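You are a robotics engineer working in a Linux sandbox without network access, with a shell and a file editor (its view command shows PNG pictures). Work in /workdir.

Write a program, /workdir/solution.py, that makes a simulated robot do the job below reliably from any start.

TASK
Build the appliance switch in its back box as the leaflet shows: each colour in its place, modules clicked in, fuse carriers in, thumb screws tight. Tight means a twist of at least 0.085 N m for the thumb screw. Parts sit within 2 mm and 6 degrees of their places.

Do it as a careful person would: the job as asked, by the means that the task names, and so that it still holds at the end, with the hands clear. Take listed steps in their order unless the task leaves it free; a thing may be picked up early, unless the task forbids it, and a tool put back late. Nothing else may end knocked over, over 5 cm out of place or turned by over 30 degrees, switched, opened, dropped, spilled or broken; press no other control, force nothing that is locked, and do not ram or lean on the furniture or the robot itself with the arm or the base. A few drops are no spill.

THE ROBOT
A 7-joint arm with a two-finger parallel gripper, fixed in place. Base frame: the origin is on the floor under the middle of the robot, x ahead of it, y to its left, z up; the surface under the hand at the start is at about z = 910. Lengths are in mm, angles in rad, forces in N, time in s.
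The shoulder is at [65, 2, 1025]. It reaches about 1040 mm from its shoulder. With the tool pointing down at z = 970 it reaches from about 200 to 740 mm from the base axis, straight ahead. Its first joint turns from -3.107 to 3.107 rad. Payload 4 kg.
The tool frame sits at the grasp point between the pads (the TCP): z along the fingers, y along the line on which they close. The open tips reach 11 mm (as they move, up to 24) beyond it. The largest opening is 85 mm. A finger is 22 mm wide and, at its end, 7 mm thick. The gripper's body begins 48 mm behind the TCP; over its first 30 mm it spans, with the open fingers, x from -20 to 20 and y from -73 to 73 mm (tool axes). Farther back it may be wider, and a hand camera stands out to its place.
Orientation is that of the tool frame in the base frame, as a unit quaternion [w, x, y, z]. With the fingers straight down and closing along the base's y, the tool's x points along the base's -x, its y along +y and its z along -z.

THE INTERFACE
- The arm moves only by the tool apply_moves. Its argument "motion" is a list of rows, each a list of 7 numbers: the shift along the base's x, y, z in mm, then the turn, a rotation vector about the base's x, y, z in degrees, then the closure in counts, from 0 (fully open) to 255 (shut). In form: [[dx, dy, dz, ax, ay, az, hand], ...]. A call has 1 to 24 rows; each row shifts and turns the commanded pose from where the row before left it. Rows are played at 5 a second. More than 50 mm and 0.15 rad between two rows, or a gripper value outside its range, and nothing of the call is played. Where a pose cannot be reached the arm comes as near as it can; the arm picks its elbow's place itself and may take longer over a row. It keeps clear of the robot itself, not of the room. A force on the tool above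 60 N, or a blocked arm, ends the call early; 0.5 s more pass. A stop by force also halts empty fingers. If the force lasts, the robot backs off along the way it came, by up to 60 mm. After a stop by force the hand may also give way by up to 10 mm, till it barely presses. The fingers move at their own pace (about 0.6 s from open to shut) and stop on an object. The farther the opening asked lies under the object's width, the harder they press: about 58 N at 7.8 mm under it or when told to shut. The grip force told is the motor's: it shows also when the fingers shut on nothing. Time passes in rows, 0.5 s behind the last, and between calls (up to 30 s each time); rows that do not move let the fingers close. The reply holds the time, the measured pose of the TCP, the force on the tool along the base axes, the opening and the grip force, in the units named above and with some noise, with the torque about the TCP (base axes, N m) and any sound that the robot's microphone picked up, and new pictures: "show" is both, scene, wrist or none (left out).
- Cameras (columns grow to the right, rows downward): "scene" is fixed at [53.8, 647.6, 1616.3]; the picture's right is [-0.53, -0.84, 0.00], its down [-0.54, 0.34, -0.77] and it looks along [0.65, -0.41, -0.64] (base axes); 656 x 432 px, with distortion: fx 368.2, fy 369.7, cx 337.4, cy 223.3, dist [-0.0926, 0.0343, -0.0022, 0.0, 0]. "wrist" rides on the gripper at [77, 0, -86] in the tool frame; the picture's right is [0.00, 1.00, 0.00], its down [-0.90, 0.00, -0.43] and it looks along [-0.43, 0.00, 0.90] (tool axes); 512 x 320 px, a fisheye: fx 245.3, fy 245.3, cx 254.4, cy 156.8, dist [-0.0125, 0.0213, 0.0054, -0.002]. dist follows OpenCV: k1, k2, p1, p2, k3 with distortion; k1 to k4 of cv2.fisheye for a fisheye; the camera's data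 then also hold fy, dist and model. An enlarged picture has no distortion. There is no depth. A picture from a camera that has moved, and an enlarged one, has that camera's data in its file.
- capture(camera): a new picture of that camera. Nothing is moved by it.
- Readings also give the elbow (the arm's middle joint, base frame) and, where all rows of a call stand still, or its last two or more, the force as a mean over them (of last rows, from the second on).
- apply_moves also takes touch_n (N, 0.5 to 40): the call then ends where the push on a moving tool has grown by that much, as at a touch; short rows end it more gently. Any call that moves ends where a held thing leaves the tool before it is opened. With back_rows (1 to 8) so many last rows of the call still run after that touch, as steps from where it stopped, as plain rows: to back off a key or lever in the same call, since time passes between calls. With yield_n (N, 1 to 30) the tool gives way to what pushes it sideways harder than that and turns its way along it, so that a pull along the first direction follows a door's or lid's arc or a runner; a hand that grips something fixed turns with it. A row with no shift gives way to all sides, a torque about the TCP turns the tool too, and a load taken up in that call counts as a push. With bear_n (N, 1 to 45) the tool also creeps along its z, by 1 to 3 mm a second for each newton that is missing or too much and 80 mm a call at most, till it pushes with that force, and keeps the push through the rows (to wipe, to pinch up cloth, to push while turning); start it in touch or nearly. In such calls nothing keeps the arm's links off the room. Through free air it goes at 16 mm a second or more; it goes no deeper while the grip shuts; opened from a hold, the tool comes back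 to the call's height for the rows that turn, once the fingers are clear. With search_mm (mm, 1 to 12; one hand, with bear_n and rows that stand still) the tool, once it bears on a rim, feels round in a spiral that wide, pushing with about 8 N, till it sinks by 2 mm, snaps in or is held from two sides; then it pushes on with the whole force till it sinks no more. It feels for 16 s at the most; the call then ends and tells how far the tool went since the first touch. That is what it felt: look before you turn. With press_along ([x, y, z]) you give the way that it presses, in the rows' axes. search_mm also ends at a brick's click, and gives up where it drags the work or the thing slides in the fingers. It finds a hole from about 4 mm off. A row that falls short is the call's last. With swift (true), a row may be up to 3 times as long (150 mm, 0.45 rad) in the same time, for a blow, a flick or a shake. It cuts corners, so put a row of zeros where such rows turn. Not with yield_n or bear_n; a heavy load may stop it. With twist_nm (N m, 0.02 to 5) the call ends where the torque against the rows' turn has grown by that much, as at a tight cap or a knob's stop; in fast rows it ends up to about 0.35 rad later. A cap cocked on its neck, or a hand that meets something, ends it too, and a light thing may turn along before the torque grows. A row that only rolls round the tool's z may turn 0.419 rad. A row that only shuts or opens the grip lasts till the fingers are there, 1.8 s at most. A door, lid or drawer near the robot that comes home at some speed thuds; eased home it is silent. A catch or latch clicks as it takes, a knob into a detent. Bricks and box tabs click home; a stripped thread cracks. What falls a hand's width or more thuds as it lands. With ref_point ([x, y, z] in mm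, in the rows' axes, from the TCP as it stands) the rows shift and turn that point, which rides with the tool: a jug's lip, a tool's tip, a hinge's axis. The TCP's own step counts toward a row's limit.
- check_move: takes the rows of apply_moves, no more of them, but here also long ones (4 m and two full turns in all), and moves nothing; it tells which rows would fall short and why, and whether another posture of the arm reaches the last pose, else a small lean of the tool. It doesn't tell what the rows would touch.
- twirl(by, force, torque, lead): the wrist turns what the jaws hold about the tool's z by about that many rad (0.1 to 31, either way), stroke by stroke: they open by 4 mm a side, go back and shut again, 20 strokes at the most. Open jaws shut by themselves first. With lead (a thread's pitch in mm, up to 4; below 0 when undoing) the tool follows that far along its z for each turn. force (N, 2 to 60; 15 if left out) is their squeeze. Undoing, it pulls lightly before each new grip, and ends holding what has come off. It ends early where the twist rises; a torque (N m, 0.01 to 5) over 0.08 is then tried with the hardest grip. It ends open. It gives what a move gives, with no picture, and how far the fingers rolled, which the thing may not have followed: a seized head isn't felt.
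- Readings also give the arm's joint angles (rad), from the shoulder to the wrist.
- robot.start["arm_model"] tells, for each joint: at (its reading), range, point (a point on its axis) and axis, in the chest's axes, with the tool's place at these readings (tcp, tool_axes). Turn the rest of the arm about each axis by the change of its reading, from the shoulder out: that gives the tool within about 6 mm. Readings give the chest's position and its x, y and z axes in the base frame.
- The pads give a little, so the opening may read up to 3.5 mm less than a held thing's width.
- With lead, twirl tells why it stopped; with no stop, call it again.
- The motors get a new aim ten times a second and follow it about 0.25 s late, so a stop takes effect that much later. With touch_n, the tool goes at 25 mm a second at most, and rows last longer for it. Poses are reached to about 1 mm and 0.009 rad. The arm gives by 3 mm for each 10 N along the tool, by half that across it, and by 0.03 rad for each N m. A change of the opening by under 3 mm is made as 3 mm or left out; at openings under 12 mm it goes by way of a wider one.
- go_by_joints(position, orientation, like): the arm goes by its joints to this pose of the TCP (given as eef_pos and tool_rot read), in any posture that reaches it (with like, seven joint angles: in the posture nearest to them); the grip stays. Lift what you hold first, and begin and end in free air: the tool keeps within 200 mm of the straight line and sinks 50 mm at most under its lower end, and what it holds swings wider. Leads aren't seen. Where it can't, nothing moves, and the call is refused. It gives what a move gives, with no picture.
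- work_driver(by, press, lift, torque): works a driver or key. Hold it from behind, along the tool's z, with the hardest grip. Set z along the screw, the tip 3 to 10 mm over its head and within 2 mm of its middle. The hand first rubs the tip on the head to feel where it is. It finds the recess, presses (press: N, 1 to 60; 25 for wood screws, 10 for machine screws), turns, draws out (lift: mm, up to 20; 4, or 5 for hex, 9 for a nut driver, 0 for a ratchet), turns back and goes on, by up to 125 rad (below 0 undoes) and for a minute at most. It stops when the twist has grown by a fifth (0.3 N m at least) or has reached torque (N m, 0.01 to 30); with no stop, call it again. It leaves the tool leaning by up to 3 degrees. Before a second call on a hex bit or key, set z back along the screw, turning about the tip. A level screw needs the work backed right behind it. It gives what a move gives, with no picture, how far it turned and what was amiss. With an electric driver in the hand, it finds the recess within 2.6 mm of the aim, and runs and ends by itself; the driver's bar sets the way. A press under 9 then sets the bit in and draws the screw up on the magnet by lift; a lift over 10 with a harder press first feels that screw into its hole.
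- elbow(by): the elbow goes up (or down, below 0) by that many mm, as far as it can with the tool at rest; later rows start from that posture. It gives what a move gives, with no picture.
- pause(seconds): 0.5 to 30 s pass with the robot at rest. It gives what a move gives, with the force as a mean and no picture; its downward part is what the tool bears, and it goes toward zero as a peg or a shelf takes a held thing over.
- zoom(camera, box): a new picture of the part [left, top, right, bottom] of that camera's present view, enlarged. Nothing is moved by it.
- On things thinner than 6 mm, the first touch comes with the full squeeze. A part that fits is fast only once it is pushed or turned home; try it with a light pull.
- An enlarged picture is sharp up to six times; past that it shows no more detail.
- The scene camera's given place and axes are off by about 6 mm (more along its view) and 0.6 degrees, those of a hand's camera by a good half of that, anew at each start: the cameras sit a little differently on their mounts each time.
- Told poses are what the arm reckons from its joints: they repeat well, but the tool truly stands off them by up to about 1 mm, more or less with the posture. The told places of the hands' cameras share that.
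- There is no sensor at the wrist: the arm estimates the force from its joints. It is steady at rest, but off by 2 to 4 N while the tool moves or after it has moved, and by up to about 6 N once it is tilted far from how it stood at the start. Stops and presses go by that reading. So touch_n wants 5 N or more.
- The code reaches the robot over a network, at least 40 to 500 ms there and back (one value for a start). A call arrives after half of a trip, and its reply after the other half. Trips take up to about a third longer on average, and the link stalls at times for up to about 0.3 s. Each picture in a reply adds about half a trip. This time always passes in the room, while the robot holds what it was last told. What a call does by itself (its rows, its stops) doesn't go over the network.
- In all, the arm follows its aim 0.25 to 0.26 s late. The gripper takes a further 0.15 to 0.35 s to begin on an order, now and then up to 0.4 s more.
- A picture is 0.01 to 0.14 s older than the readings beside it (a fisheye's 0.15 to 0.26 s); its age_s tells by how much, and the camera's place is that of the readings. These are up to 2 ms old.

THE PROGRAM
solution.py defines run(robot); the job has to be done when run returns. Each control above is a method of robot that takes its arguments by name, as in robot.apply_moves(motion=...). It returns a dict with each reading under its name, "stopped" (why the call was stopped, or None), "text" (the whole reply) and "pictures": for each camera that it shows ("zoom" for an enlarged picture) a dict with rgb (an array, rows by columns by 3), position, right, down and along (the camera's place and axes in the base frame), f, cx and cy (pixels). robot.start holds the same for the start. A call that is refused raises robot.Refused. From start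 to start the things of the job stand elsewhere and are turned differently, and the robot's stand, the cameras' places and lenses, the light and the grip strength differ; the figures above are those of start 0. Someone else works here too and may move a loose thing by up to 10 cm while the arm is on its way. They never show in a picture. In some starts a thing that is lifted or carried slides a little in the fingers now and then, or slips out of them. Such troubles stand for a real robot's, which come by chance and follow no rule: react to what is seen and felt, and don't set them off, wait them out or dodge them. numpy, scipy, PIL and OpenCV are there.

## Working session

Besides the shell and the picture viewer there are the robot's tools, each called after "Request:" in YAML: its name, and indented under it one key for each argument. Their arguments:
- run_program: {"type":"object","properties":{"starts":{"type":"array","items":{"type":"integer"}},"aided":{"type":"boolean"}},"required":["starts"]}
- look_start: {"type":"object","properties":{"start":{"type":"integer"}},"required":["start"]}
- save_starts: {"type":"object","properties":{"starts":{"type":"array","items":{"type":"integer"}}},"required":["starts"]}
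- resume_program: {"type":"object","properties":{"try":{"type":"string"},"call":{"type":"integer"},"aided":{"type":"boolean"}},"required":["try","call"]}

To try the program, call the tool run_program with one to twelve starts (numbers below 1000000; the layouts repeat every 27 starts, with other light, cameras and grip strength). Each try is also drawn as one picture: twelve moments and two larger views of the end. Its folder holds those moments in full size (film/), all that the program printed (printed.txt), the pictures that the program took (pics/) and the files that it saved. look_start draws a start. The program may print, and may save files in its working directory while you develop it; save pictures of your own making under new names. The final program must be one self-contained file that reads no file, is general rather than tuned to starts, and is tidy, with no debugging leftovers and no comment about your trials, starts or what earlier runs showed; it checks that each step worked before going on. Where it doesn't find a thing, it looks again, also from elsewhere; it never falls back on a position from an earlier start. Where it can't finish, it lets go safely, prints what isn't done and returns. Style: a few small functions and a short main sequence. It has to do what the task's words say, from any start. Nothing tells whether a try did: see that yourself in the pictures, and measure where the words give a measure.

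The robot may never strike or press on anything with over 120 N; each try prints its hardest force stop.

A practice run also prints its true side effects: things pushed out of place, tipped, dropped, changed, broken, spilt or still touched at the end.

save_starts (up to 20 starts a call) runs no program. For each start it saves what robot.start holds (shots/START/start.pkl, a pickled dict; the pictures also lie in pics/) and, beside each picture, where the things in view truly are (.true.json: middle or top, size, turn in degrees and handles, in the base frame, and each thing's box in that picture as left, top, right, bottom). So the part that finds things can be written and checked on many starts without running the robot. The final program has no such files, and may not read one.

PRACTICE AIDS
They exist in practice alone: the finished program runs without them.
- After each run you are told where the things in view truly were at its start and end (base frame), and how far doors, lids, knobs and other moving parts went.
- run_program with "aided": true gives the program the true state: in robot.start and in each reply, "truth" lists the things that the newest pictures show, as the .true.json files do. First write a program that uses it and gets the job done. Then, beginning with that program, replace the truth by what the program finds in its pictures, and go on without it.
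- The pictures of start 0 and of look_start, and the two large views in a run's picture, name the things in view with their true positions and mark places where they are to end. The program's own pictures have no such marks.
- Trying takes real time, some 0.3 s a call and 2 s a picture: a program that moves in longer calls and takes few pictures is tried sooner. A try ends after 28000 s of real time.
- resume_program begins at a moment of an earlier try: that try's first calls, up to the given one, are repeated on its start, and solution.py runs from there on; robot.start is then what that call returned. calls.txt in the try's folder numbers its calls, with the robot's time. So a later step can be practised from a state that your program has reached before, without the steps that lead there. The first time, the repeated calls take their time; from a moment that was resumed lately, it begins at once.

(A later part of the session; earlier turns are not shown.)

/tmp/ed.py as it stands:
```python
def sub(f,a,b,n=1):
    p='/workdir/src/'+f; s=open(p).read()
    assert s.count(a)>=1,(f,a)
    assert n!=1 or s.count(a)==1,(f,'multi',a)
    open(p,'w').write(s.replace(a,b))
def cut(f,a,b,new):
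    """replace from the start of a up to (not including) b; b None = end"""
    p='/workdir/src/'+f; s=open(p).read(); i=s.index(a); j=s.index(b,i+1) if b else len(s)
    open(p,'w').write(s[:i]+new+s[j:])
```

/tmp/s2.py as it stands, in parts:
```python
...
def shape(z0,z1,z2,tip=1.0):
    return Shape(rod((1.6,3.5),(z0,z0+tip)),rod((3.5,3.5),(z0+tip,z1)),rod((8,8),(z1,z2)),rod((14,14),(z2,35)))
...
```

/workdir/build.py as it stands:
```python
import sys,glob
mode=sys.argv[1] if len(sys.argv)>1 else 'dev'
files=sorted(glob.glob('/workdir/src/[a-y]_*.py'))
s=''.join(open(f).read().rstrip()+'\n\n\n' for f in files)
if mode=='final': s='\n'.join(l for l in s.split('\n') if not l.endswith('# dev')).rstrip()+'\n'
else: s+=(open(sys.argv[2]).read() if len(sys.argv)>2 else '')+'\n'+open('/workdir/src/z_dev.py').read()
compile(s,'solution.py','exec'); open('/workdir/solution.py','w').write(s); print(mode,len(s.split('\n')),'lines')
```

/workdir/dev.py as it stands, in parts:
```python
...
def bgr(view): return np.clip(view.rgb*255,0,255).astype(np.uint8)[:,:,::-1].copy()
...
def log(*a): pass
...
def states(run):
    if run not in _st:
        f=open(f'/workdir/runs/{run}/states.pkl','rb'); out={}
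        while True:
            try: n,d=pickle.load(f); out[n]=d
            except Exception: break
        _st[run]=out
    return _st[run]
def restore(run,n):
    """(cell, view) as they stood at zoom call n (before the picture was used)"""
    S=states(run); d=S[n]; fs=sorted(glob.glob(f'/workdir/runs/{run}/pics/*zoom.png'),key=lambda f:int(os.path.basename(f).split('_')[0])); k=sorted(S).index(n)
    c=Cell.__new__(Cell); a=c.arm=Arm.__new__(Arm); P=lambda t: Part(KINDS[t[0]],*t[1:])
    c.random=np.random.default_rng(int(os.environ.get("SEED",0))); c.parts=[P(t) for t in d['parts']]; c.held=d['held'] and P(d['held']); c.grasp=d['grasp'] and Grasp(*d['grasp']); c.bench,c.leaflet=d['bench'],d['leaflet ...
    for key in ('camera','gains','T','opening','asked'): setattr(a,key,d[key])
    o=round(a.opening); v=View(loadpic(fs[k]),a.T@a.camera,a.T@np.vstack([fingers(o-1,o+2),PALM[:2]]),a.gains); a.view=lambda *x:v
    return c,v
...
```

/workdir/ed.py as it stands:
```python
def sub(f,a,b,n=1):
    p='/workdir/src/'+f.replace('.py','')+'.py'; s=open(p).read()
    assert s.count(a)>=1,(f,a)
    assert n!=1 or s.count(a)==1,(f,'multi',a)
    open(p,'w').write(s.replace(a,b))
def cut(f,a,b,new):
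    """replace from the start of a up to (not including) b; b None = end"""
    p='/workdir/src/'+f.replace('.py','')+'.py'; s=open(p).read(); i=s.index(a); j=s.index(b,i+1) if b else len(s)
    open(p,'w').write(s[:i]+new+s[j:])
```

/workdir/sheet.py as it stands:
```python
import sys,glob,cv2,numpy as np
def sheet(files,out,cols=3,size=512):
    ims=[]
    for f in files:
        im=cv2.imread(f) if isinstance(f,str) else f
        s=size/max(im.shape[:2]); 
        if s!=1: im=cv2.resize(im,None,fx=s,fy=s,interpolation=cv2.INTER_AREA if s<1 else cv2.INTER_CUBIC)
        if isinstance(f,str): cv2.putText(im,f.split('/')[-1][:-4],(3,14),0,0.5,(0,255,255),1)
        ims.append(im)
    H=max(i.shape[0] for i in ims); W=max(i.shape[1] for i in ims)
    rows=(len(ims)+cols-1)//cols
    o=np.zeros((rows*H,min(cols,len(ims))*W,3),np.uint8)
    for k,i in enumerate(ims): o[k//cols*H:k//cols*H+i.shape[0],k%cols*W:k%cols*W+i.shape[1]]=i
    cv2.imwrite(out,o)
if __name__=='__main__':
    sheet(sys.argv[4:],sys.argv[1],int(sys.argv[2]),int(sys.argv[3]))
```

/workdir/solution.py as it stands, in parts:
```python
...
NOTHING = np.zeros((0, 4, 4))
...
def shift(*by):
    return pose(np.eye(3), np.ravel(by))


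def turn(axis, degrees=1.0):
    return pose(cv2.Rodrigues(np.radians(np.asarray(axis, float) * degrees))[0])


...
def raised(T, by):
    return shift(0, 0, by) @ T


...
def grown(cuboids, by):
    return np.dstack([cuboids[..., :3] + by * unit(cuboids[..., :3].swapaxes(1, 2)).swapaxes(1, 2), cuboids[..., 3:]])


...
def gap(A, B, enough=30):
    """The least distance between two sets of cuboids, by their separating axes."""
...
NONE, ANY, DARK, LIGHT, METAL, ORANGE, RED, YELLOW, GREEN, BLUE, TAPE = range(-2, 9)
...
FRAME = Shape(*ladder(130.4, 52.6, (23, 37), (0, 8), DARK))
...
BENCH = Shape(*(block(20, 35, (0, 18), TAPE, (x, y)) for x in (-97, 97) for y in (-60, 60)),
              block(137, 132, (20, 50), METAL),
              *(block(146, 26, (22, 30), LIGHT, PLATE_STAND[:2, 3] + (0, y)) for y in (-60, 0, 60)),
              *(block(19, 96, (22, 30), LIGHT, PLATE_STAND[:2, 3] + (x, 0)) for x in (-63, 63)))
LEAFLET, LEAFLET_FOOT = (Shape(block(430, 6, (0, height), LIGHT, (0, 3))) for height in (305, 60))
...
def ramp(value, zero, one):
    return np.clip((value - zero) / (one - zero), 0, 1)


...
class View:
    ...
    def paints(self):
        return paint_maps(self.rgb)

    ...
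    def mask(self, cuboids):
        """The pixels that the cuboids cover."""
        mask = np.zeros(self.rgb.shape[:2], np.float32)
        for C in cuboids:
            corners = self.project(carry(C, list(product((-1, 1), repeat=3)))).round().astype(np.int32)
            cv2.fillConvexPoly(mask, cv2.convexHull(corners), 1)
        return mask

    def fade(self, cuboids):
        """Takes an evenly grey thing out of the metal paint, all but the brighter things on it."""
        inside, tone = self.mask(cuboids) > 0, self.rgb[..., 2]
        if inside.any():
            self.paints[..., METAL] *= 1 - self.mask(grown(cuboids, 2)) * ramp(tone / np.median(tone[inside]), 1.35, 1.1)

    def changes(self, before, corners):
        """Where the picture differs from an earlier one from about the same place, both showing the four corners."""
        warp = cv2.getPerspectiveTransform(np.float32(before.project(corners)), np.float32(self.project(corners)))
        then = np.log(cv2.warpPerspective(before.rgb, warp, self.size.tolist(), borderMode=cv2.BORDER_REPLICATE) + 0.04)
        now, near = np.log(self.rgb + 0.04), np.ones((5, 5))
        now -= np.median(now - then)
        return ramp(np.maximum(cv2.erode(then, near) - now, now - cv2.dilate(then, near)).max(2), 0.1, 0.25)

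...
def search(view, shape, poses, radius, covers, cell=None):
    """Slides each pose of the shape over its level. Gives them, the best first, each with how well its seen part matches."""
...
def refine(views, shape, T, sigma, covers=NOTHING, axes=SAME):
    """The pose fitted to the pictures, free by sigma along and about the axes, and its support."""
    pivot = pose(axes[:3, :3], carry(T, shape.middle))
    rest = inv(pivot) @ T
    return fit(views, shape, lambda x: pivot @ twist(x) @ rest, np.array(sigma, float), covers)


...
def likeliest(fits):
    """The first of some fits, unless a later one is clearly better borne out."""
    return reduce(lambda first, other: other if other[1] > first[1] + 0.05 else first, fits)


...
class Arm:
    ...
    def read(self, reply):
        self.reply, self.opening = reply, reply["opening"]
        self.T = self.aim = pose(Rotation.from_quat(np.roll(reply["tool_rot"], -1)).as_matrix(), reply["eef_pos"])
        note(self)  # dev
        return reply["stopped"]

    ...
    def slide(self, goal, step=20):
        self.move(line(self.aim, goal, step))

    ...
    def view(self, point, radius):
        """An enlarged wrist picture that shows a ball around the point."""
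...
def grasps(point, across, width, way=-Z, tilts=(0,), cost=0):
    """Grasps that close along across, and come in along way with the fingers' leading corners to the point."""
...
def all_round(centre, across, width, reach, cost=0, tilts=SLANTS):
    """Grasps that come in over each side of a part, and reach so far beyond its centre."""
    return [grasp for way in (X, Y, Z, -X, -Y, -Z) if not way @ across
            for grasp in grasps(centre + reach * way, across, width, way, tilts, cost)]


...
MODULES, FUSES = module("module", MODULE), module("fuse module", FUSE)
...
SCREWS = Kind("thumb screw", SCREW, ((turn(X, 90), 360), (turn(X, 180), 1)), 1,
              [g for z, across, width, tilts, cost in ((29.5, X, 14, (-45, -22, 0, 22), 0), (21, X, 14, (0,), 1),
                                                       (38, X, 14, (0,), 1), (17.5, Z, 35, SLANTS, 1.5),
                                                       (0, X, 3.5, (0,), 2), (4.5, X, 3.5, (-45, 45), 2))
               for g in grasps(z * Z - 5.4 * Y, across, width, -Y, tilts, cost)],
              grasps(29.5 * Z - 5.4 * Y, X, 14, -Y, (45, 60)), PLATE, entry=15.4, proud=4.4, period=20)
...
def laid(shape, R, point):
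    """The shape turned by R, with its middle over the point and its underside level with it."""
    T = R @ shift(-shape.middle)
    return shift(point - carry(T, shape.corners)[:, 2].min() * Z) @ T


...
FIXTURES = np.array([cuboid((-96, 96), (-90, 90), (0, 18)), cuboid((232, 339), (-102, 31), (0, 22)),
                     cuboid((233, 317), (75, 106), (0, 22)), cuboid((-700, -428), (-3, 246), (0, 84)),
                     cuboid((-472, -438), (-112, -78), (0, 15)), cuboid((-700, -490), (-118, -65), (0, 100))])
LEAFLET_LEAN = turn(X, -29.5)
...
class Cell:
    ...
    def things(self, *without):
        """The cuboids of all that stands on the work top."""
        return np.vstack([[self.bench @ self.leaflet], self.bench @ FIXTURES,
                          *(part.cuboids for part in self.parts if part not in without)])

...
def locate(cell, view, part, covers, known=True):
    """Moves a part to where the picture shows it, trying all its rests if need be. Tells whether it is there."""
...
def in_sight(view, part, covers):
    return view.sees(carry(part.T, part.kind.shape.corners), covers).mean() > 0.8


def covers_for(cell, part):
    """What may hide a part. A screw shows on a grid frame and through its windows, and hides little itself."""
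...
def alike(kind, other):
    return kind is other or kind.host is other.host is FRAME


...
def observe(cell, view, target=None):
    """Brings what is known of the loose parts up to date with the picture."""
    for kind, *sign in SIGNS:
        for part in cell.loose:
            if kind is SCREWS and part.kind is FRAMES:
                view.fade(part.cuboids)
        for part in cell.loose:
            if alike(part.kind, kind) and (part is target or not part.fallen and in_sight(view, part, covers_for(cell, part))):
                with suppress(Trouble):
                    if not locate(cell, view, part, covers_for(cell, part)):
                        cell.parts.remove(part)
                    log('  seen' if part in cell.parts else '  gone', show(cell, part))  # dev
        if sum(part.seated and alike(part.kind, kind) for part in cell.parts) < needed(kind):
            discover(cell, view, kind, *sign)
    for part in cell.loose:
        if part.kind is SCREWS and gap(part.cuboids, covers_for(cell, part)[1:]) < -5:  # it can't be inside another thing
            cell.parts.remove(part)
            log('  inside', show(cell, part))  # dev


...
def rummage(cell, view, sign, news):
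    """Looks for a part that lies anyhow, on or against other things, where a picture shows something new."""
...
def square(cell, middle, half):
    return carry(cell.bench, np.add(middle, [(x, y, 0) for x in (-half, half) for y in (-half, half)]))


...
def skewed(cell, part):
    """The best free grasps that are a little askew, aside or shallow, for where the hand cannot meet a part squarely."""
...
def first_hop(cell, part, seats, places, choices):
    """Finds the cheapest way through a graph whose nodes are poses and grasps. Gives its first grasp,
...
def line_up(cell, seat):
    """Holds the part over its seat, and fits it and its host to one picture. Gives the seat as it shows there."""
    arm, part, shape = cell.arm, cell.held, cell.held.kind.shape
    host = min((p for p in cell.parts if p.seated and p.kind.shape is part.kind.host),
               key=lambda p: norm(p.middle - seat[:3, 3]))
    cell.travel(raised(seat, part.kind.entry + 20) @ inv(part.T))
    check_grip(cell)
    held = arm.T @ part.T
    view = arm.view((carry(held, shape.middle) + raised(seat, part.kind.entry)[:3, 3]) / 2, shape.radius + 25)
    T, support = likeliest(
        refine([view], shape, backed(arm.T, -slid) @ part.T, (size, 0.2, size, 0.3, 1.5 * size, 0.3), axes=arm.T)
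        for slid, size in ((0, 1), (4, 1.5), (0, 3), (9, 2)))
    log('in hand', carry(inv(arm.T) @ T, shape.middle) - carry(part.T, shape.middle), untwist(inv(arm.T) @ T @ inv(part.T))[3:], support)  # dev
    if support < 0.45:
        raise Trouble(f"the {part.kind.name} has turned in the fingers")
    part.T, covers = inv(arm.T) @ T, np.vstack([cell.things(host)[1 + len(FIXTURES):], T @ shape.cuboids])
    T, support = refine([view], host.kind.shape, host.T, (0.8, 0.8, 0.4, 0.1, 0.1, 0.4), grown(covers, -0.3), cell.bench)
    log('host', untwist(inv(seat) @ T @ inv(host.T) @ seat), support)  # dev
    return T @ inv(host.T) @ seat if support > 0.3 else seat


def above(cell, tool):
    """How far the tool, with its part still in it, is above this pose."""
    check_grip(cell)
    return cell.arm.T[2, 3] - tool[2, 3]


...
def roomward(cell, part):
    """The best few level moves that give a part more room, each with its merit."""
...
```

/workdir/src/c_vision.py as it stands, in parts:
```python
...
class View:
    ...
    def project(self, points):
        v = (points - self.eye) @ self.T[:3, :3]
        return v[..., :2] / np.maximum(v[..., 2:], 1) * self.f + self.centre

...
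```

```bash
cd /workdir; python3 build.py final; awk 'length>120{print FILENAME":"FNR": "length": "$0}' solution.py; grep -n "log(\|note(\|# dev\|globals\|open(\|truth\|\.share\|\.match\b\|\.support" solution.py; python3 -m pyflakes solution.py 2>&1 | head
```

```text
final 1703 lines
solution.py:329: 121:             self.paints[..., METAL] *= 1 - self.mask(grown(cuboids, 2)) * ramp(tone / np.median(tone[inside]), 1.35, 1.1)
solution.py:362: 125:     """Slides each pose of the shape over its level. Gives them, the best first, each with how well its seen part matches."""
solution.py:391: 133:     probes = pixels[:, None, None] + k[:, None, None] * across[:, None, None] + np.arange(-3, 4, 1.5)[:, None] * along[:, None, None]
solution.py:669: 121:                 all_round(Z, Y, 42, 8) + all_round(Z, X, 26, 8, 0.3) + all_round((top - 22) / 2 * Z, Z, top + 22, 7, 1.5)
solution.py:880: 125:         part.sure = part.sure or part.kind is not MODULES and (part.kind.host is FRAME or norm(view.eye - part.middle) < 240)
solution.py:966: 127:             if alike(part.kind, kind) and (part is target or not part.fallen and in_sight(view, part, covers_for(cell, part))):
solution.py:973: 122:         if part.kind is SCREWS and gap(part.cuboids, covers_for(cell, part)[1:]) < -5:  # it can't be inside another thing
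solution.py:994: 125:     places = [(x, -70, 10) for x in range(-380, 300, 135)] + [(x, 160, 10) for x in range(-330, 320, 160)] + [(270, 290, 10)]
solution.py:1040: 121:     yield from (T for T in seats if norm(T[:3, 3] - seed) < shape.radius + 25 and gap(T @ shape.cuboids, obstacles) > -4)
solution.py:1090: 123:             rummage(cell, view, sign, view.changes(cell.before, square(cell, 55 * Z, 90)) * view.mask(board) * (1 - known))
solution.py:1137: 135:     poses = [cell.bench @ shift(x, 238, 0) @ turn(Z, angle) @ LEAFLET_LEAN for x in range(-260, 141, 50) for angle in range(-9, 10, 3)]
solution.py:1141: 133:             T, support = refine([view], LEAFLET, search(view, LEAFLET_FOOT, poses, 30, NOTHING, 4)[0][0], (4, 4, 0.2, 0.5, 0.5, 1.5))
solution.py:1157: 144:             cell.bench = search(view, BENCH, [laid(BENCH, turn(Z, pan + angle), ahead) for angle in range(-135, -44, 3)], 330, NOTHING, 3)[0][0]
solution.py:1170: 122:     """Poses for the part, in its steady rests and these, at a few roomy places in easy reach, well back from the edge."""
solution.py:1209: 123:     slides = sorted(product((0, 20, 40, 60), (0, -15, 15, -30, 30), range(0, 360, 30)), key=lambda s: s[0] + 2 * abs(s[1]))
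solution.py:1211: 130:         moves = [shift(part.middle + 2 * Z + share * length * turn(Z, angle)[:3, 0]) @ turn(Z, share * spin) @ shift(-part.middle)
solution.py:1225: 122:     return np.where((spare > 0.02) & (tools[..., 2, 2] < -0.3), 2 + tools[..., 2, 2] + 3 * (0.25 - spare).clip(0), np.inf)
solution.py:1234: 121:     """The best free grasps that are a little askew, aside or shallow, for where the hand cannot meet a part squarely."""
solution.py:1259: 123:     seats = [] if seat is None else [raised(seat @ turn(Z, angle), kind.proud + 1) for angle in range(0, 360, kind.period)]
solution.py:1264: 123:             hop = first_hop(cell, part, seats, places, kind.finals + kind.grasps + (skewed(cell, part) if awkward else []))
solution.py:1390: 121:     T, support = refine([view], host.kind.shape, host.T, (0.8, 0.8, 0.4, 0.1, 0.1, 0.4), grown(covers, -0.3), cell.bench)
solution.py:1427: 124:     return above(cell, tool) < (8.5 if kind is SCREWS else kind.proud + 1.6) or snapped  # a screw may rest on the box's lug
solution.py:1465: 122:     for (move, merit), angle, grasp in product(roomward(cell, part), range(0, 360, 30), grasps(0 * Z, Y, 0, -Z, (0, 35))):
solution.py:1531: 136:     T, support = likeliest(refine([view], part.kind.shape, raised(part.T, z), (0.8, 0.8, 2, 1, 1, 0.6), covers) for z in (0, 5, 10, 15))
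334:        then = np.log(cv2.warpPerspective(before.rgb, warp, self.size.tolist(), borderMode=cv2.BORDER_REPLICATE) + 0.04)
335:        now, near = np.log(self.rgb + 0.04), np.ones((5, 5))
python3.13: No module named pyflakes
```

```bash
cd /workdir; cat > /tmp/e2.py <<'E'
from ed import *
sub('c_vision','''        inside, tone = self.mask(cuboids) > 0, self.rgb[..., 2]
        if inside.any():
            self.paints[..., METAL] *= 1 - self.mask(grown(cuboids, 2)) * ramp(tone / np.median(tone[inside]), 1.35, 1.1)
''','''        inside, tone = self.mask(cuboids) > 0, self.rgb[..., 2]
        if inside.any():
            dull = ramp(tone / np.median(tone[inside]), 1.35, 1.1)
            self.paints[..., METAL] *= 1 - self.mask(grown(cuboids, 2)) * dull
''')
sub('c_vision','''"""Slides each pose of the shape over its level. Gives them, the best first, each with how well its seen part matches."""''',
'''"""Slides each pose of the shape over its level. Gives them, the best first, each with how well it matches."""''')
sub('c_vision','''    probes = pixels[:, None, None] + k[:, None, None] * across[:, None, None] + np.arange(-3, 4, 1.5)[:, None] * along[:, None, None]
''','''    probes = (pixels[:, None, None] + k[:, None, None] * across[:, None, None]
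              + np.arange(-3, 4, 1.5)[:, None] * along[:, None, None])
''')
sub('e_kinds','''                all_round(Z, Y, 42, 8) + all_round(Z, X, 26, 8, 0.3) + all_round((top - 22) / 2 * Z, Z, top + 22, 7, 1.5)
''','''                all_round(Z, Y, 42, 8) + all_round(Z, X, 26, 8, 0.3)
                + all_round((top - 22) / 2 * Z, Z, top + 22, 7, 1.5)
''')
sub('g_sight','''    else:
        part.sure = part.sure or part.kind is not MODULES and (part.kind.host is FRAME or norm(view.eye - part.middle) < 240)
''','''    elif part.kind is not MODULES:
        part.sure = part.sure or part.kind.host is FRAME or norm(view.eye - part.middle) < 240
''')
sub('g_sight','''        for part in cell.loose:
            if alike(part.kind, kind) and (part is target or not part.fallen and in_sight(view, part, covers_for(cell, part))):
                with suppress(Trouble):
                    if not locate(cell, view, part, covers_for(cell, part)):
''','''        for part in [part for part in cell.loose if alike(part.kind, kind)]:
            covers = covers_for(cell, part)
            if part is target or not part.fallen and in_sight(view, part, covers):
                with suppress(Trouble):
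                    if not locate(cell, view, part, covers):
''')
sub('g_sight','''    for part in cell.loose:
        if part.kind is SCREWS and gap(part.cuboids, covers_for(cell, part)[1:]) < -5:  # it can't be inside another thing
''','''    for part in cell.loose:  # a screw cannot be inside another thing
        if part.kind is SCREWS and gap(part.cuboids, covers_for(cell, part)[1:]) < -5:
''')
sub('g_sight','''    places = [(x, -70, 10) for x in range(-380, 300, 135)] + [(x, 160, 10) for x in range(-330, 320, 160)] + [(270, 290, 10)]
''','''    places = ([(x, -70, 10) for x in range(-380, 300, 135)] + [(x, 160, 10) for x in range(-330, 320, 160)]
              + [(270, 290, 10)])
''')
sub('g_sight','''    yield from (T for T in seats if norm(T[:3, 3] - seed) < shape.radius + 25 and gap(T @ shape.cuboids, obstacles) > -4)
''','''    yield from (T for T in seats
                if norm(T[:3, 3] - seed) < shape.radius + 25 and gap(T @ shape.cuboids, obstacles) > -4)
''')
sub('g_sight','''            rummage(cell, view, sign, view.changes(cell.before, square(cell, 55 * Z, 90)) * view.mask(board) * (1 - known))
''','''            changes = view.changes(cell.before, square(cell, 55 * Z, 90))
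            rummage(cell, view, sign, changes * view.mask(board) * (1 - known))
''')
sub('g_sight','''    poses = [cell.bench @ shift(x, 238, 0) @ turn(Z, angle) @ LEAFLET_LEAN for x in range(-260, 141, 50) for angle in range(-9, 10, 3)]
''','''    poses = [cell.bench @ shift(x, 238, 0) @ turn(Z, angle) @ LEAFLET_LEAN
             for x in range(-260, 141, 50) for angle in range(-9, 10, 3)]
''')
sub('g_sight','''            T, support = refine([view], LEAFLET, search(view, LEAFLET_FOOT, poses, 30, NOTHING, 4)[0][0], (4, 4, 0.2, 0.5, 0.5, 1.5))
''','''            T = search(view, LEAFLET_FOOT, poses, 30, NOTHING, 4)[0][0]
            T, support = refine([view], LEAFLET, T, (4, 4, 0.2, 0.5, 0.5, 1.5))
''')
sub('g_sight','''            cell.bench = search(view, BENCH, [laid(BENCH, turn(Z, pan + angle), ahead) for angle in range(-135, -44, 3)], 330, NOTHING, 3)[0][0]
''','''            poses = [laid(BENCH, turn(Z, pan + angle), ahead) for angle in range(-135, -44, 3)]
            cell.bench = search(view, BENCH, poses, 330, NOTHING, 3)[0][0]
''')
sub('h_plan','''"""Poses for the part, in its steady rests and these, at a few roomy places in easy reach, well back from the edge."""''',
'''"""Poses for the part, in its steady rests and these, at roomy places in easy reach and back from the edge."""''')
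sub('h_plan','''    slides = sorted(product((0, 20, 40, 60), (0, -15, 15, -30, 30), range(0, 360, 30)), key=lambda s: s[0] + 2 * abs(s[1]))
''','''    slides = sorted(product((0, 20, 40, 60), (0, -15, 15, -30, 30), range(0, 360, 30)),
                    key=lambda slide: slide[0] + 2 * abs(slide[1]))
''')
sub('h_plan','''        moves = [shift(part.middle + 2 * Z + share * length * turn(Z, angle)[:3, 0]) @ turn(Z, share * spin) @ shift(-part.middle)
                 for share in (0.25, 0.5, 0.75, 1)]
''','''        moves = [shift(part.middle + 2 * Z + share * length * turn(Z, angle)[:3, 0]) @ turn(Z, share * spin)
                 @ shift(-part.middle) for share in (0.25, 0.5, 0.75, 1)]
''')
sub('h_plan','''    return np.where((spare > 0.02) & (tools[..., 2, 2] < -0.3), 2 + tools[..., 2, 2] + 3 * (0.25 - spare).clip(0), np.inf)
''','''    down = -tools[..., 2, 2]
    return np.where((spare > 0.02) & (down > 0.3), 2 - down + 3 * (0.25 - spare).clip(0), np.inf)
''')
sub('h_plan','''"""The best free grasps that are a little askew, aside or shallow, for where the hand cannot meet a part squarely."""''',
'''"""The best free grasps that are a little askew, aside or shallow, for a part that cannot be met squarely."""''')
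sub('h_plan','''    seats = [] if seat is None else [raised(seat @ turn(Z, angle), kind.proud + 1) for angle in range(0, 360, kind.period)]
''','''    seats = [raised(seat @ turn(Z, angle), kind.proud + 1) for angle in range(0, 360, kind.period) if seat is not None]
''')
sub('h_plan','''            hop = first_hop(cell, part, seats, places, kind.finals + kind.grasps + (skewed(cell, part) if awkward else []))
''','''            choices = kind.finals + kind.grasps + (skewed(cell, part) if awkward else [])
            hop = first_hop(cell, part, seats, places, choices)
''')
sub('i_work','''    part.T, covers = inv(arm.T) @ T, np.vstack([cell.things(host)[1 + len(FIXTURES):], T @ shape.cuboids])
    T, support = refine([view], host.kind.shape, host.T, (0.8, 0.8, 0.4, 0.1, 0.1, 0.4), grown(covers, -0.3), cell.bench)
''','''    part.T, covers = inv(arm.T) @ T, grown(np.vstack([cell.things(host)[1 + len(FIXTURES):], T @ shape.cuboids]), -0.3)
    T, support = refine([view], host.kind.shape, host.T, (0.8, 0.8, 0.4, 0.1, 0.1, 0.4), covers, cell.bench)
''')
sub('i_work','''    return above(cell, tool) < (8.5 if kind is SCREWS else kind.proud + 1.6) or snapped  # a screw may rest on the box's lug
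''','''    leave = 8.5 if kind is SCREWS else kind.proud + 1.6  # a screw may rest on the box's lug
    return above(cell, tool) < leave or snapped
''')
sub('i_work','''    for (move, merit), angle, grasp in product(roomward(cell, part), range(0, 360, 30), grasps(0 * Z, Y, 0, -Z, (0, 35))):
''','''    pokes = grasps(0 * Z, Y, 0, -Z, (0, 35))
    for (move, merit), angle, grasp in product(roomward(cell, part), range(0, 360, 30), pokes):
''')
sub('i_work','''    T, support = likeliest(refine([view], part.kind.shape, raised(part.T, z), (0.8, 0.8, 2, 1, 1, 0.6), covers) for z in (0, 5, 10, 15))
''','''    T, support = likeliest(refine([view], part.kind.shape, raised(part.T, z), (0.8, 0.8, 2, 1, 1, 0.6), covers)
                           for z in (0, 5, 10, 15))
''')
E
./rx /tmp/e2.py; python3 build.py final; awk 'length>120{print FILENAME":"FNR": "length": "$0}' solution.py
cat > /tmp/lint.py <<'E'
import ast,re,collections
s=open('/workdir/solution.py').read(); t=ast.parse(s)
words=collections.Counter(re.findall(r'[A-Za-z_]\w*',s))
for n in ast.walk(t):
    if isinstance(n,(ast.FunctionDef,ast.ClassDef)) and words[n.name]<2 and not n.name.startswith('__'): print('unused def',n.name)
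    if isinstance(n,(ast.Import,ast.ImportFrom)):
        for a in n.names:
            if words[a.asname or a.name]<2: print('unused import',a.name)
    if isinstance(n,ast.FunctionDef):
        st={x.id for x in ast.walk(n) if isinstance(x,ast.Name) and isinstance(x.ctx,ast.Store)}|{a.arg for a in n.args.args}
        ld={x.id for x in ast.walk(n) if isinstance(x,ast.Name) and isinstance(x.ctx,ast.Load)}
        if st-ld-{'_','self'}: print('unused var',n.name,st-ld-{'_','self'})
        if n.end_lineno-n.lineno>26: print('long',n.name,n.end_lineno-n.lineno)
for n in t.body:
    if isinstance(n,ast.Assign):
        for x in ast.walk(n):
            if isinstance(x,ast.Name) and isinstance(x.ctx,ast.Store) and words[x.id]<2: print('unused const',x.id)
at=collections.Counter((n.attr,isinstance(n.ctx,ast.Load)) for n in ast.walk(t) if isinstance(n,ast.Attribute))
print([a for a,l in at if not l and not at[a,True]])
E
python3 /tmp/lint.py; grep -n "#" solution.py | grep -v -- "-----" | cut -c1-170
```

```text
final 1719 lines
unused def run
[]
218:MODULE = Shape(*MODULE_BASE, block(21, 32, (2, 14), LIGHT), block(15, 25, (14, 14.2), ANY))  # either of the two
603:    T: np.ndarray  # the tool's pose in the part's frame
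612:    rests: tuple  # the ways in which it can lie, each with the period of its turn about the vertical
613:    steady: int  # how many of those it may be put down in
614:    grasps: list  # to move it about
615:    finals: list  # to put it into its seat
616:    host: Shape  # what it goes into
617:    entry: float  # how far above its seat it meets the host
619:    proud: float = 0  # how far above its seat it is let go
620:    period: int = 360  # the turn that leaves it the same in its seat
628:    sure: bool = False  # whether it has been seen from close by
629:    fallen: bool = False  # whether it lies anyhow, on or against other things
630:    faults: int = 0  # how often it could not be fitted
631:    felt: float = 0  # how far above its seat it was last felt
643:AWKWARD = 2  # the cost from which on a grasp may not hold
696:ON_RAIL = turn(X, 105), 360  # the rest of a screw whose shank lies on a grid frame
705:LEVEL = 49.5  # of the grid frames' top
725:FIELD = cuboid((-560, 397), (-148, 360), (0, 1))  # the part of the work top where things are looked for
732:HOVER = 60  # how far back from a grasp the hand looks at it
759:        self.at_first, self.before = {}, None  # the first survey, and the overview after the last step that was done
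781:        def room(T):  # a part is carried low, so that it would not fall far
910:        return known and not part.faults and match > 0.05 and support > 0.35  # it may just be faint in this picture
928:    if part.kind is PLATES:  # it lies above all the fixtures
976:    for part in cell.loose:  # a screw cannot be inside another thing
1272:    for awkward in (False, True):  # the second round allows skewed grasps, and laying it down as it lies
1288:    if beneath(cell, part):  # the frame is in the way of all but the shank
1331:    cell.failed_grips += 1  # until this one is seen to hold
1440:    leave = 8.5 if kind is SCREWS else kind.proud + 1.6  # a screw may rest on the box's lug
1449:        stray = part.kind.push / 45 * unit(seat[:3, 3] - SHOULDER) + tool[:3, 2]  # of an arm that pushes, or is slanted
1641:ATTEMPTS, SEARCHES = 14, 5  # for each step: in all, and in a row without finding a part
```

```bash
cd /workdir; cat > /tmp/fm.py <<'E'
from dev import *
import re
ims=[]
for R in ('027_start41','027_start44','027_start49'):
    L=open(f'/workdir/runs/{R}/log.txt').read().split('\n')
    ns=[int(re.match(r'\[(\d+)',l).group(1))-2 for l in L if 'take fuse module' in l]
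    S=states(R); ns=[n for n in ns if n in S][:7]
    for n in ns:
        c,v=restore(R,n); ps=[p for p in c.loose if p.kind.host is FRAME]
        p=min(ps,key=lambda p:norm(p.middle-c.arm.T[:3,3])); u=v.project(p.middle).astype(int).clip(130,380)
        im=bgr(v)[u[1]-125:u[1]+125,u[0]-125:u[0]+125]; im=(255*(im/255)**.7).astype(np.uint8); ims.append(cv2.resize(im,(250,250)))
ims=ims[:18]; ims+=[ims[0]*0]*(18-len(ims))
cv2.imwrite('/workdir/v/a.png',np.vstack([np.hstack(ims[i:i+6]) for i in range(0,18,6)]))
E
./rx /tmp/fm.py
```

```text
(no output)
```

View /workdir/v/a.png

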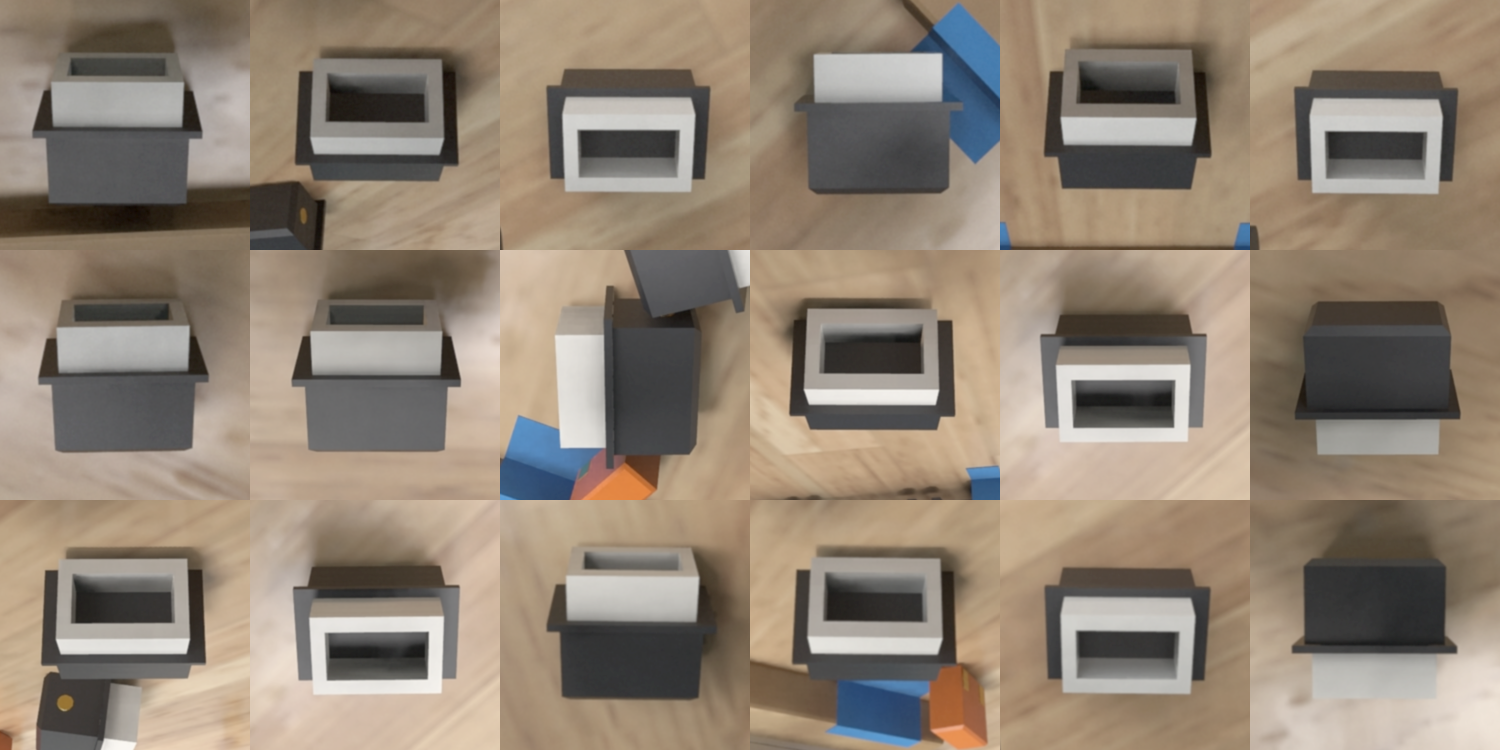

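```bash
cd /workdir; python3 build.py final; cp -r src old/src_028; cp solution.py old/solution_028.py; md5sum solution.py; ls runs | sed 's/.*start//' | sort -nu | tr '\n' ' '
```

```text
final 1719 lines
93306a239a287ffb4ad87fd658697f5f  solution.py
0 1 2 3 4 5 6 7 8 9 10 11 12 13 14 15 16 17 18 19 20 21 22 23 24 25 27 28 29 30 31 32 33 34 35 36 37 38 41 42 43 44 47 48 49 50 51 52 54 55 56 57 58 59 60 61 62 63 64 65 81 82 83 84 85 86 87 88 89 90 91 93 108 109 110 111 112 113 114 115 116 119 120 121 141 142 
```

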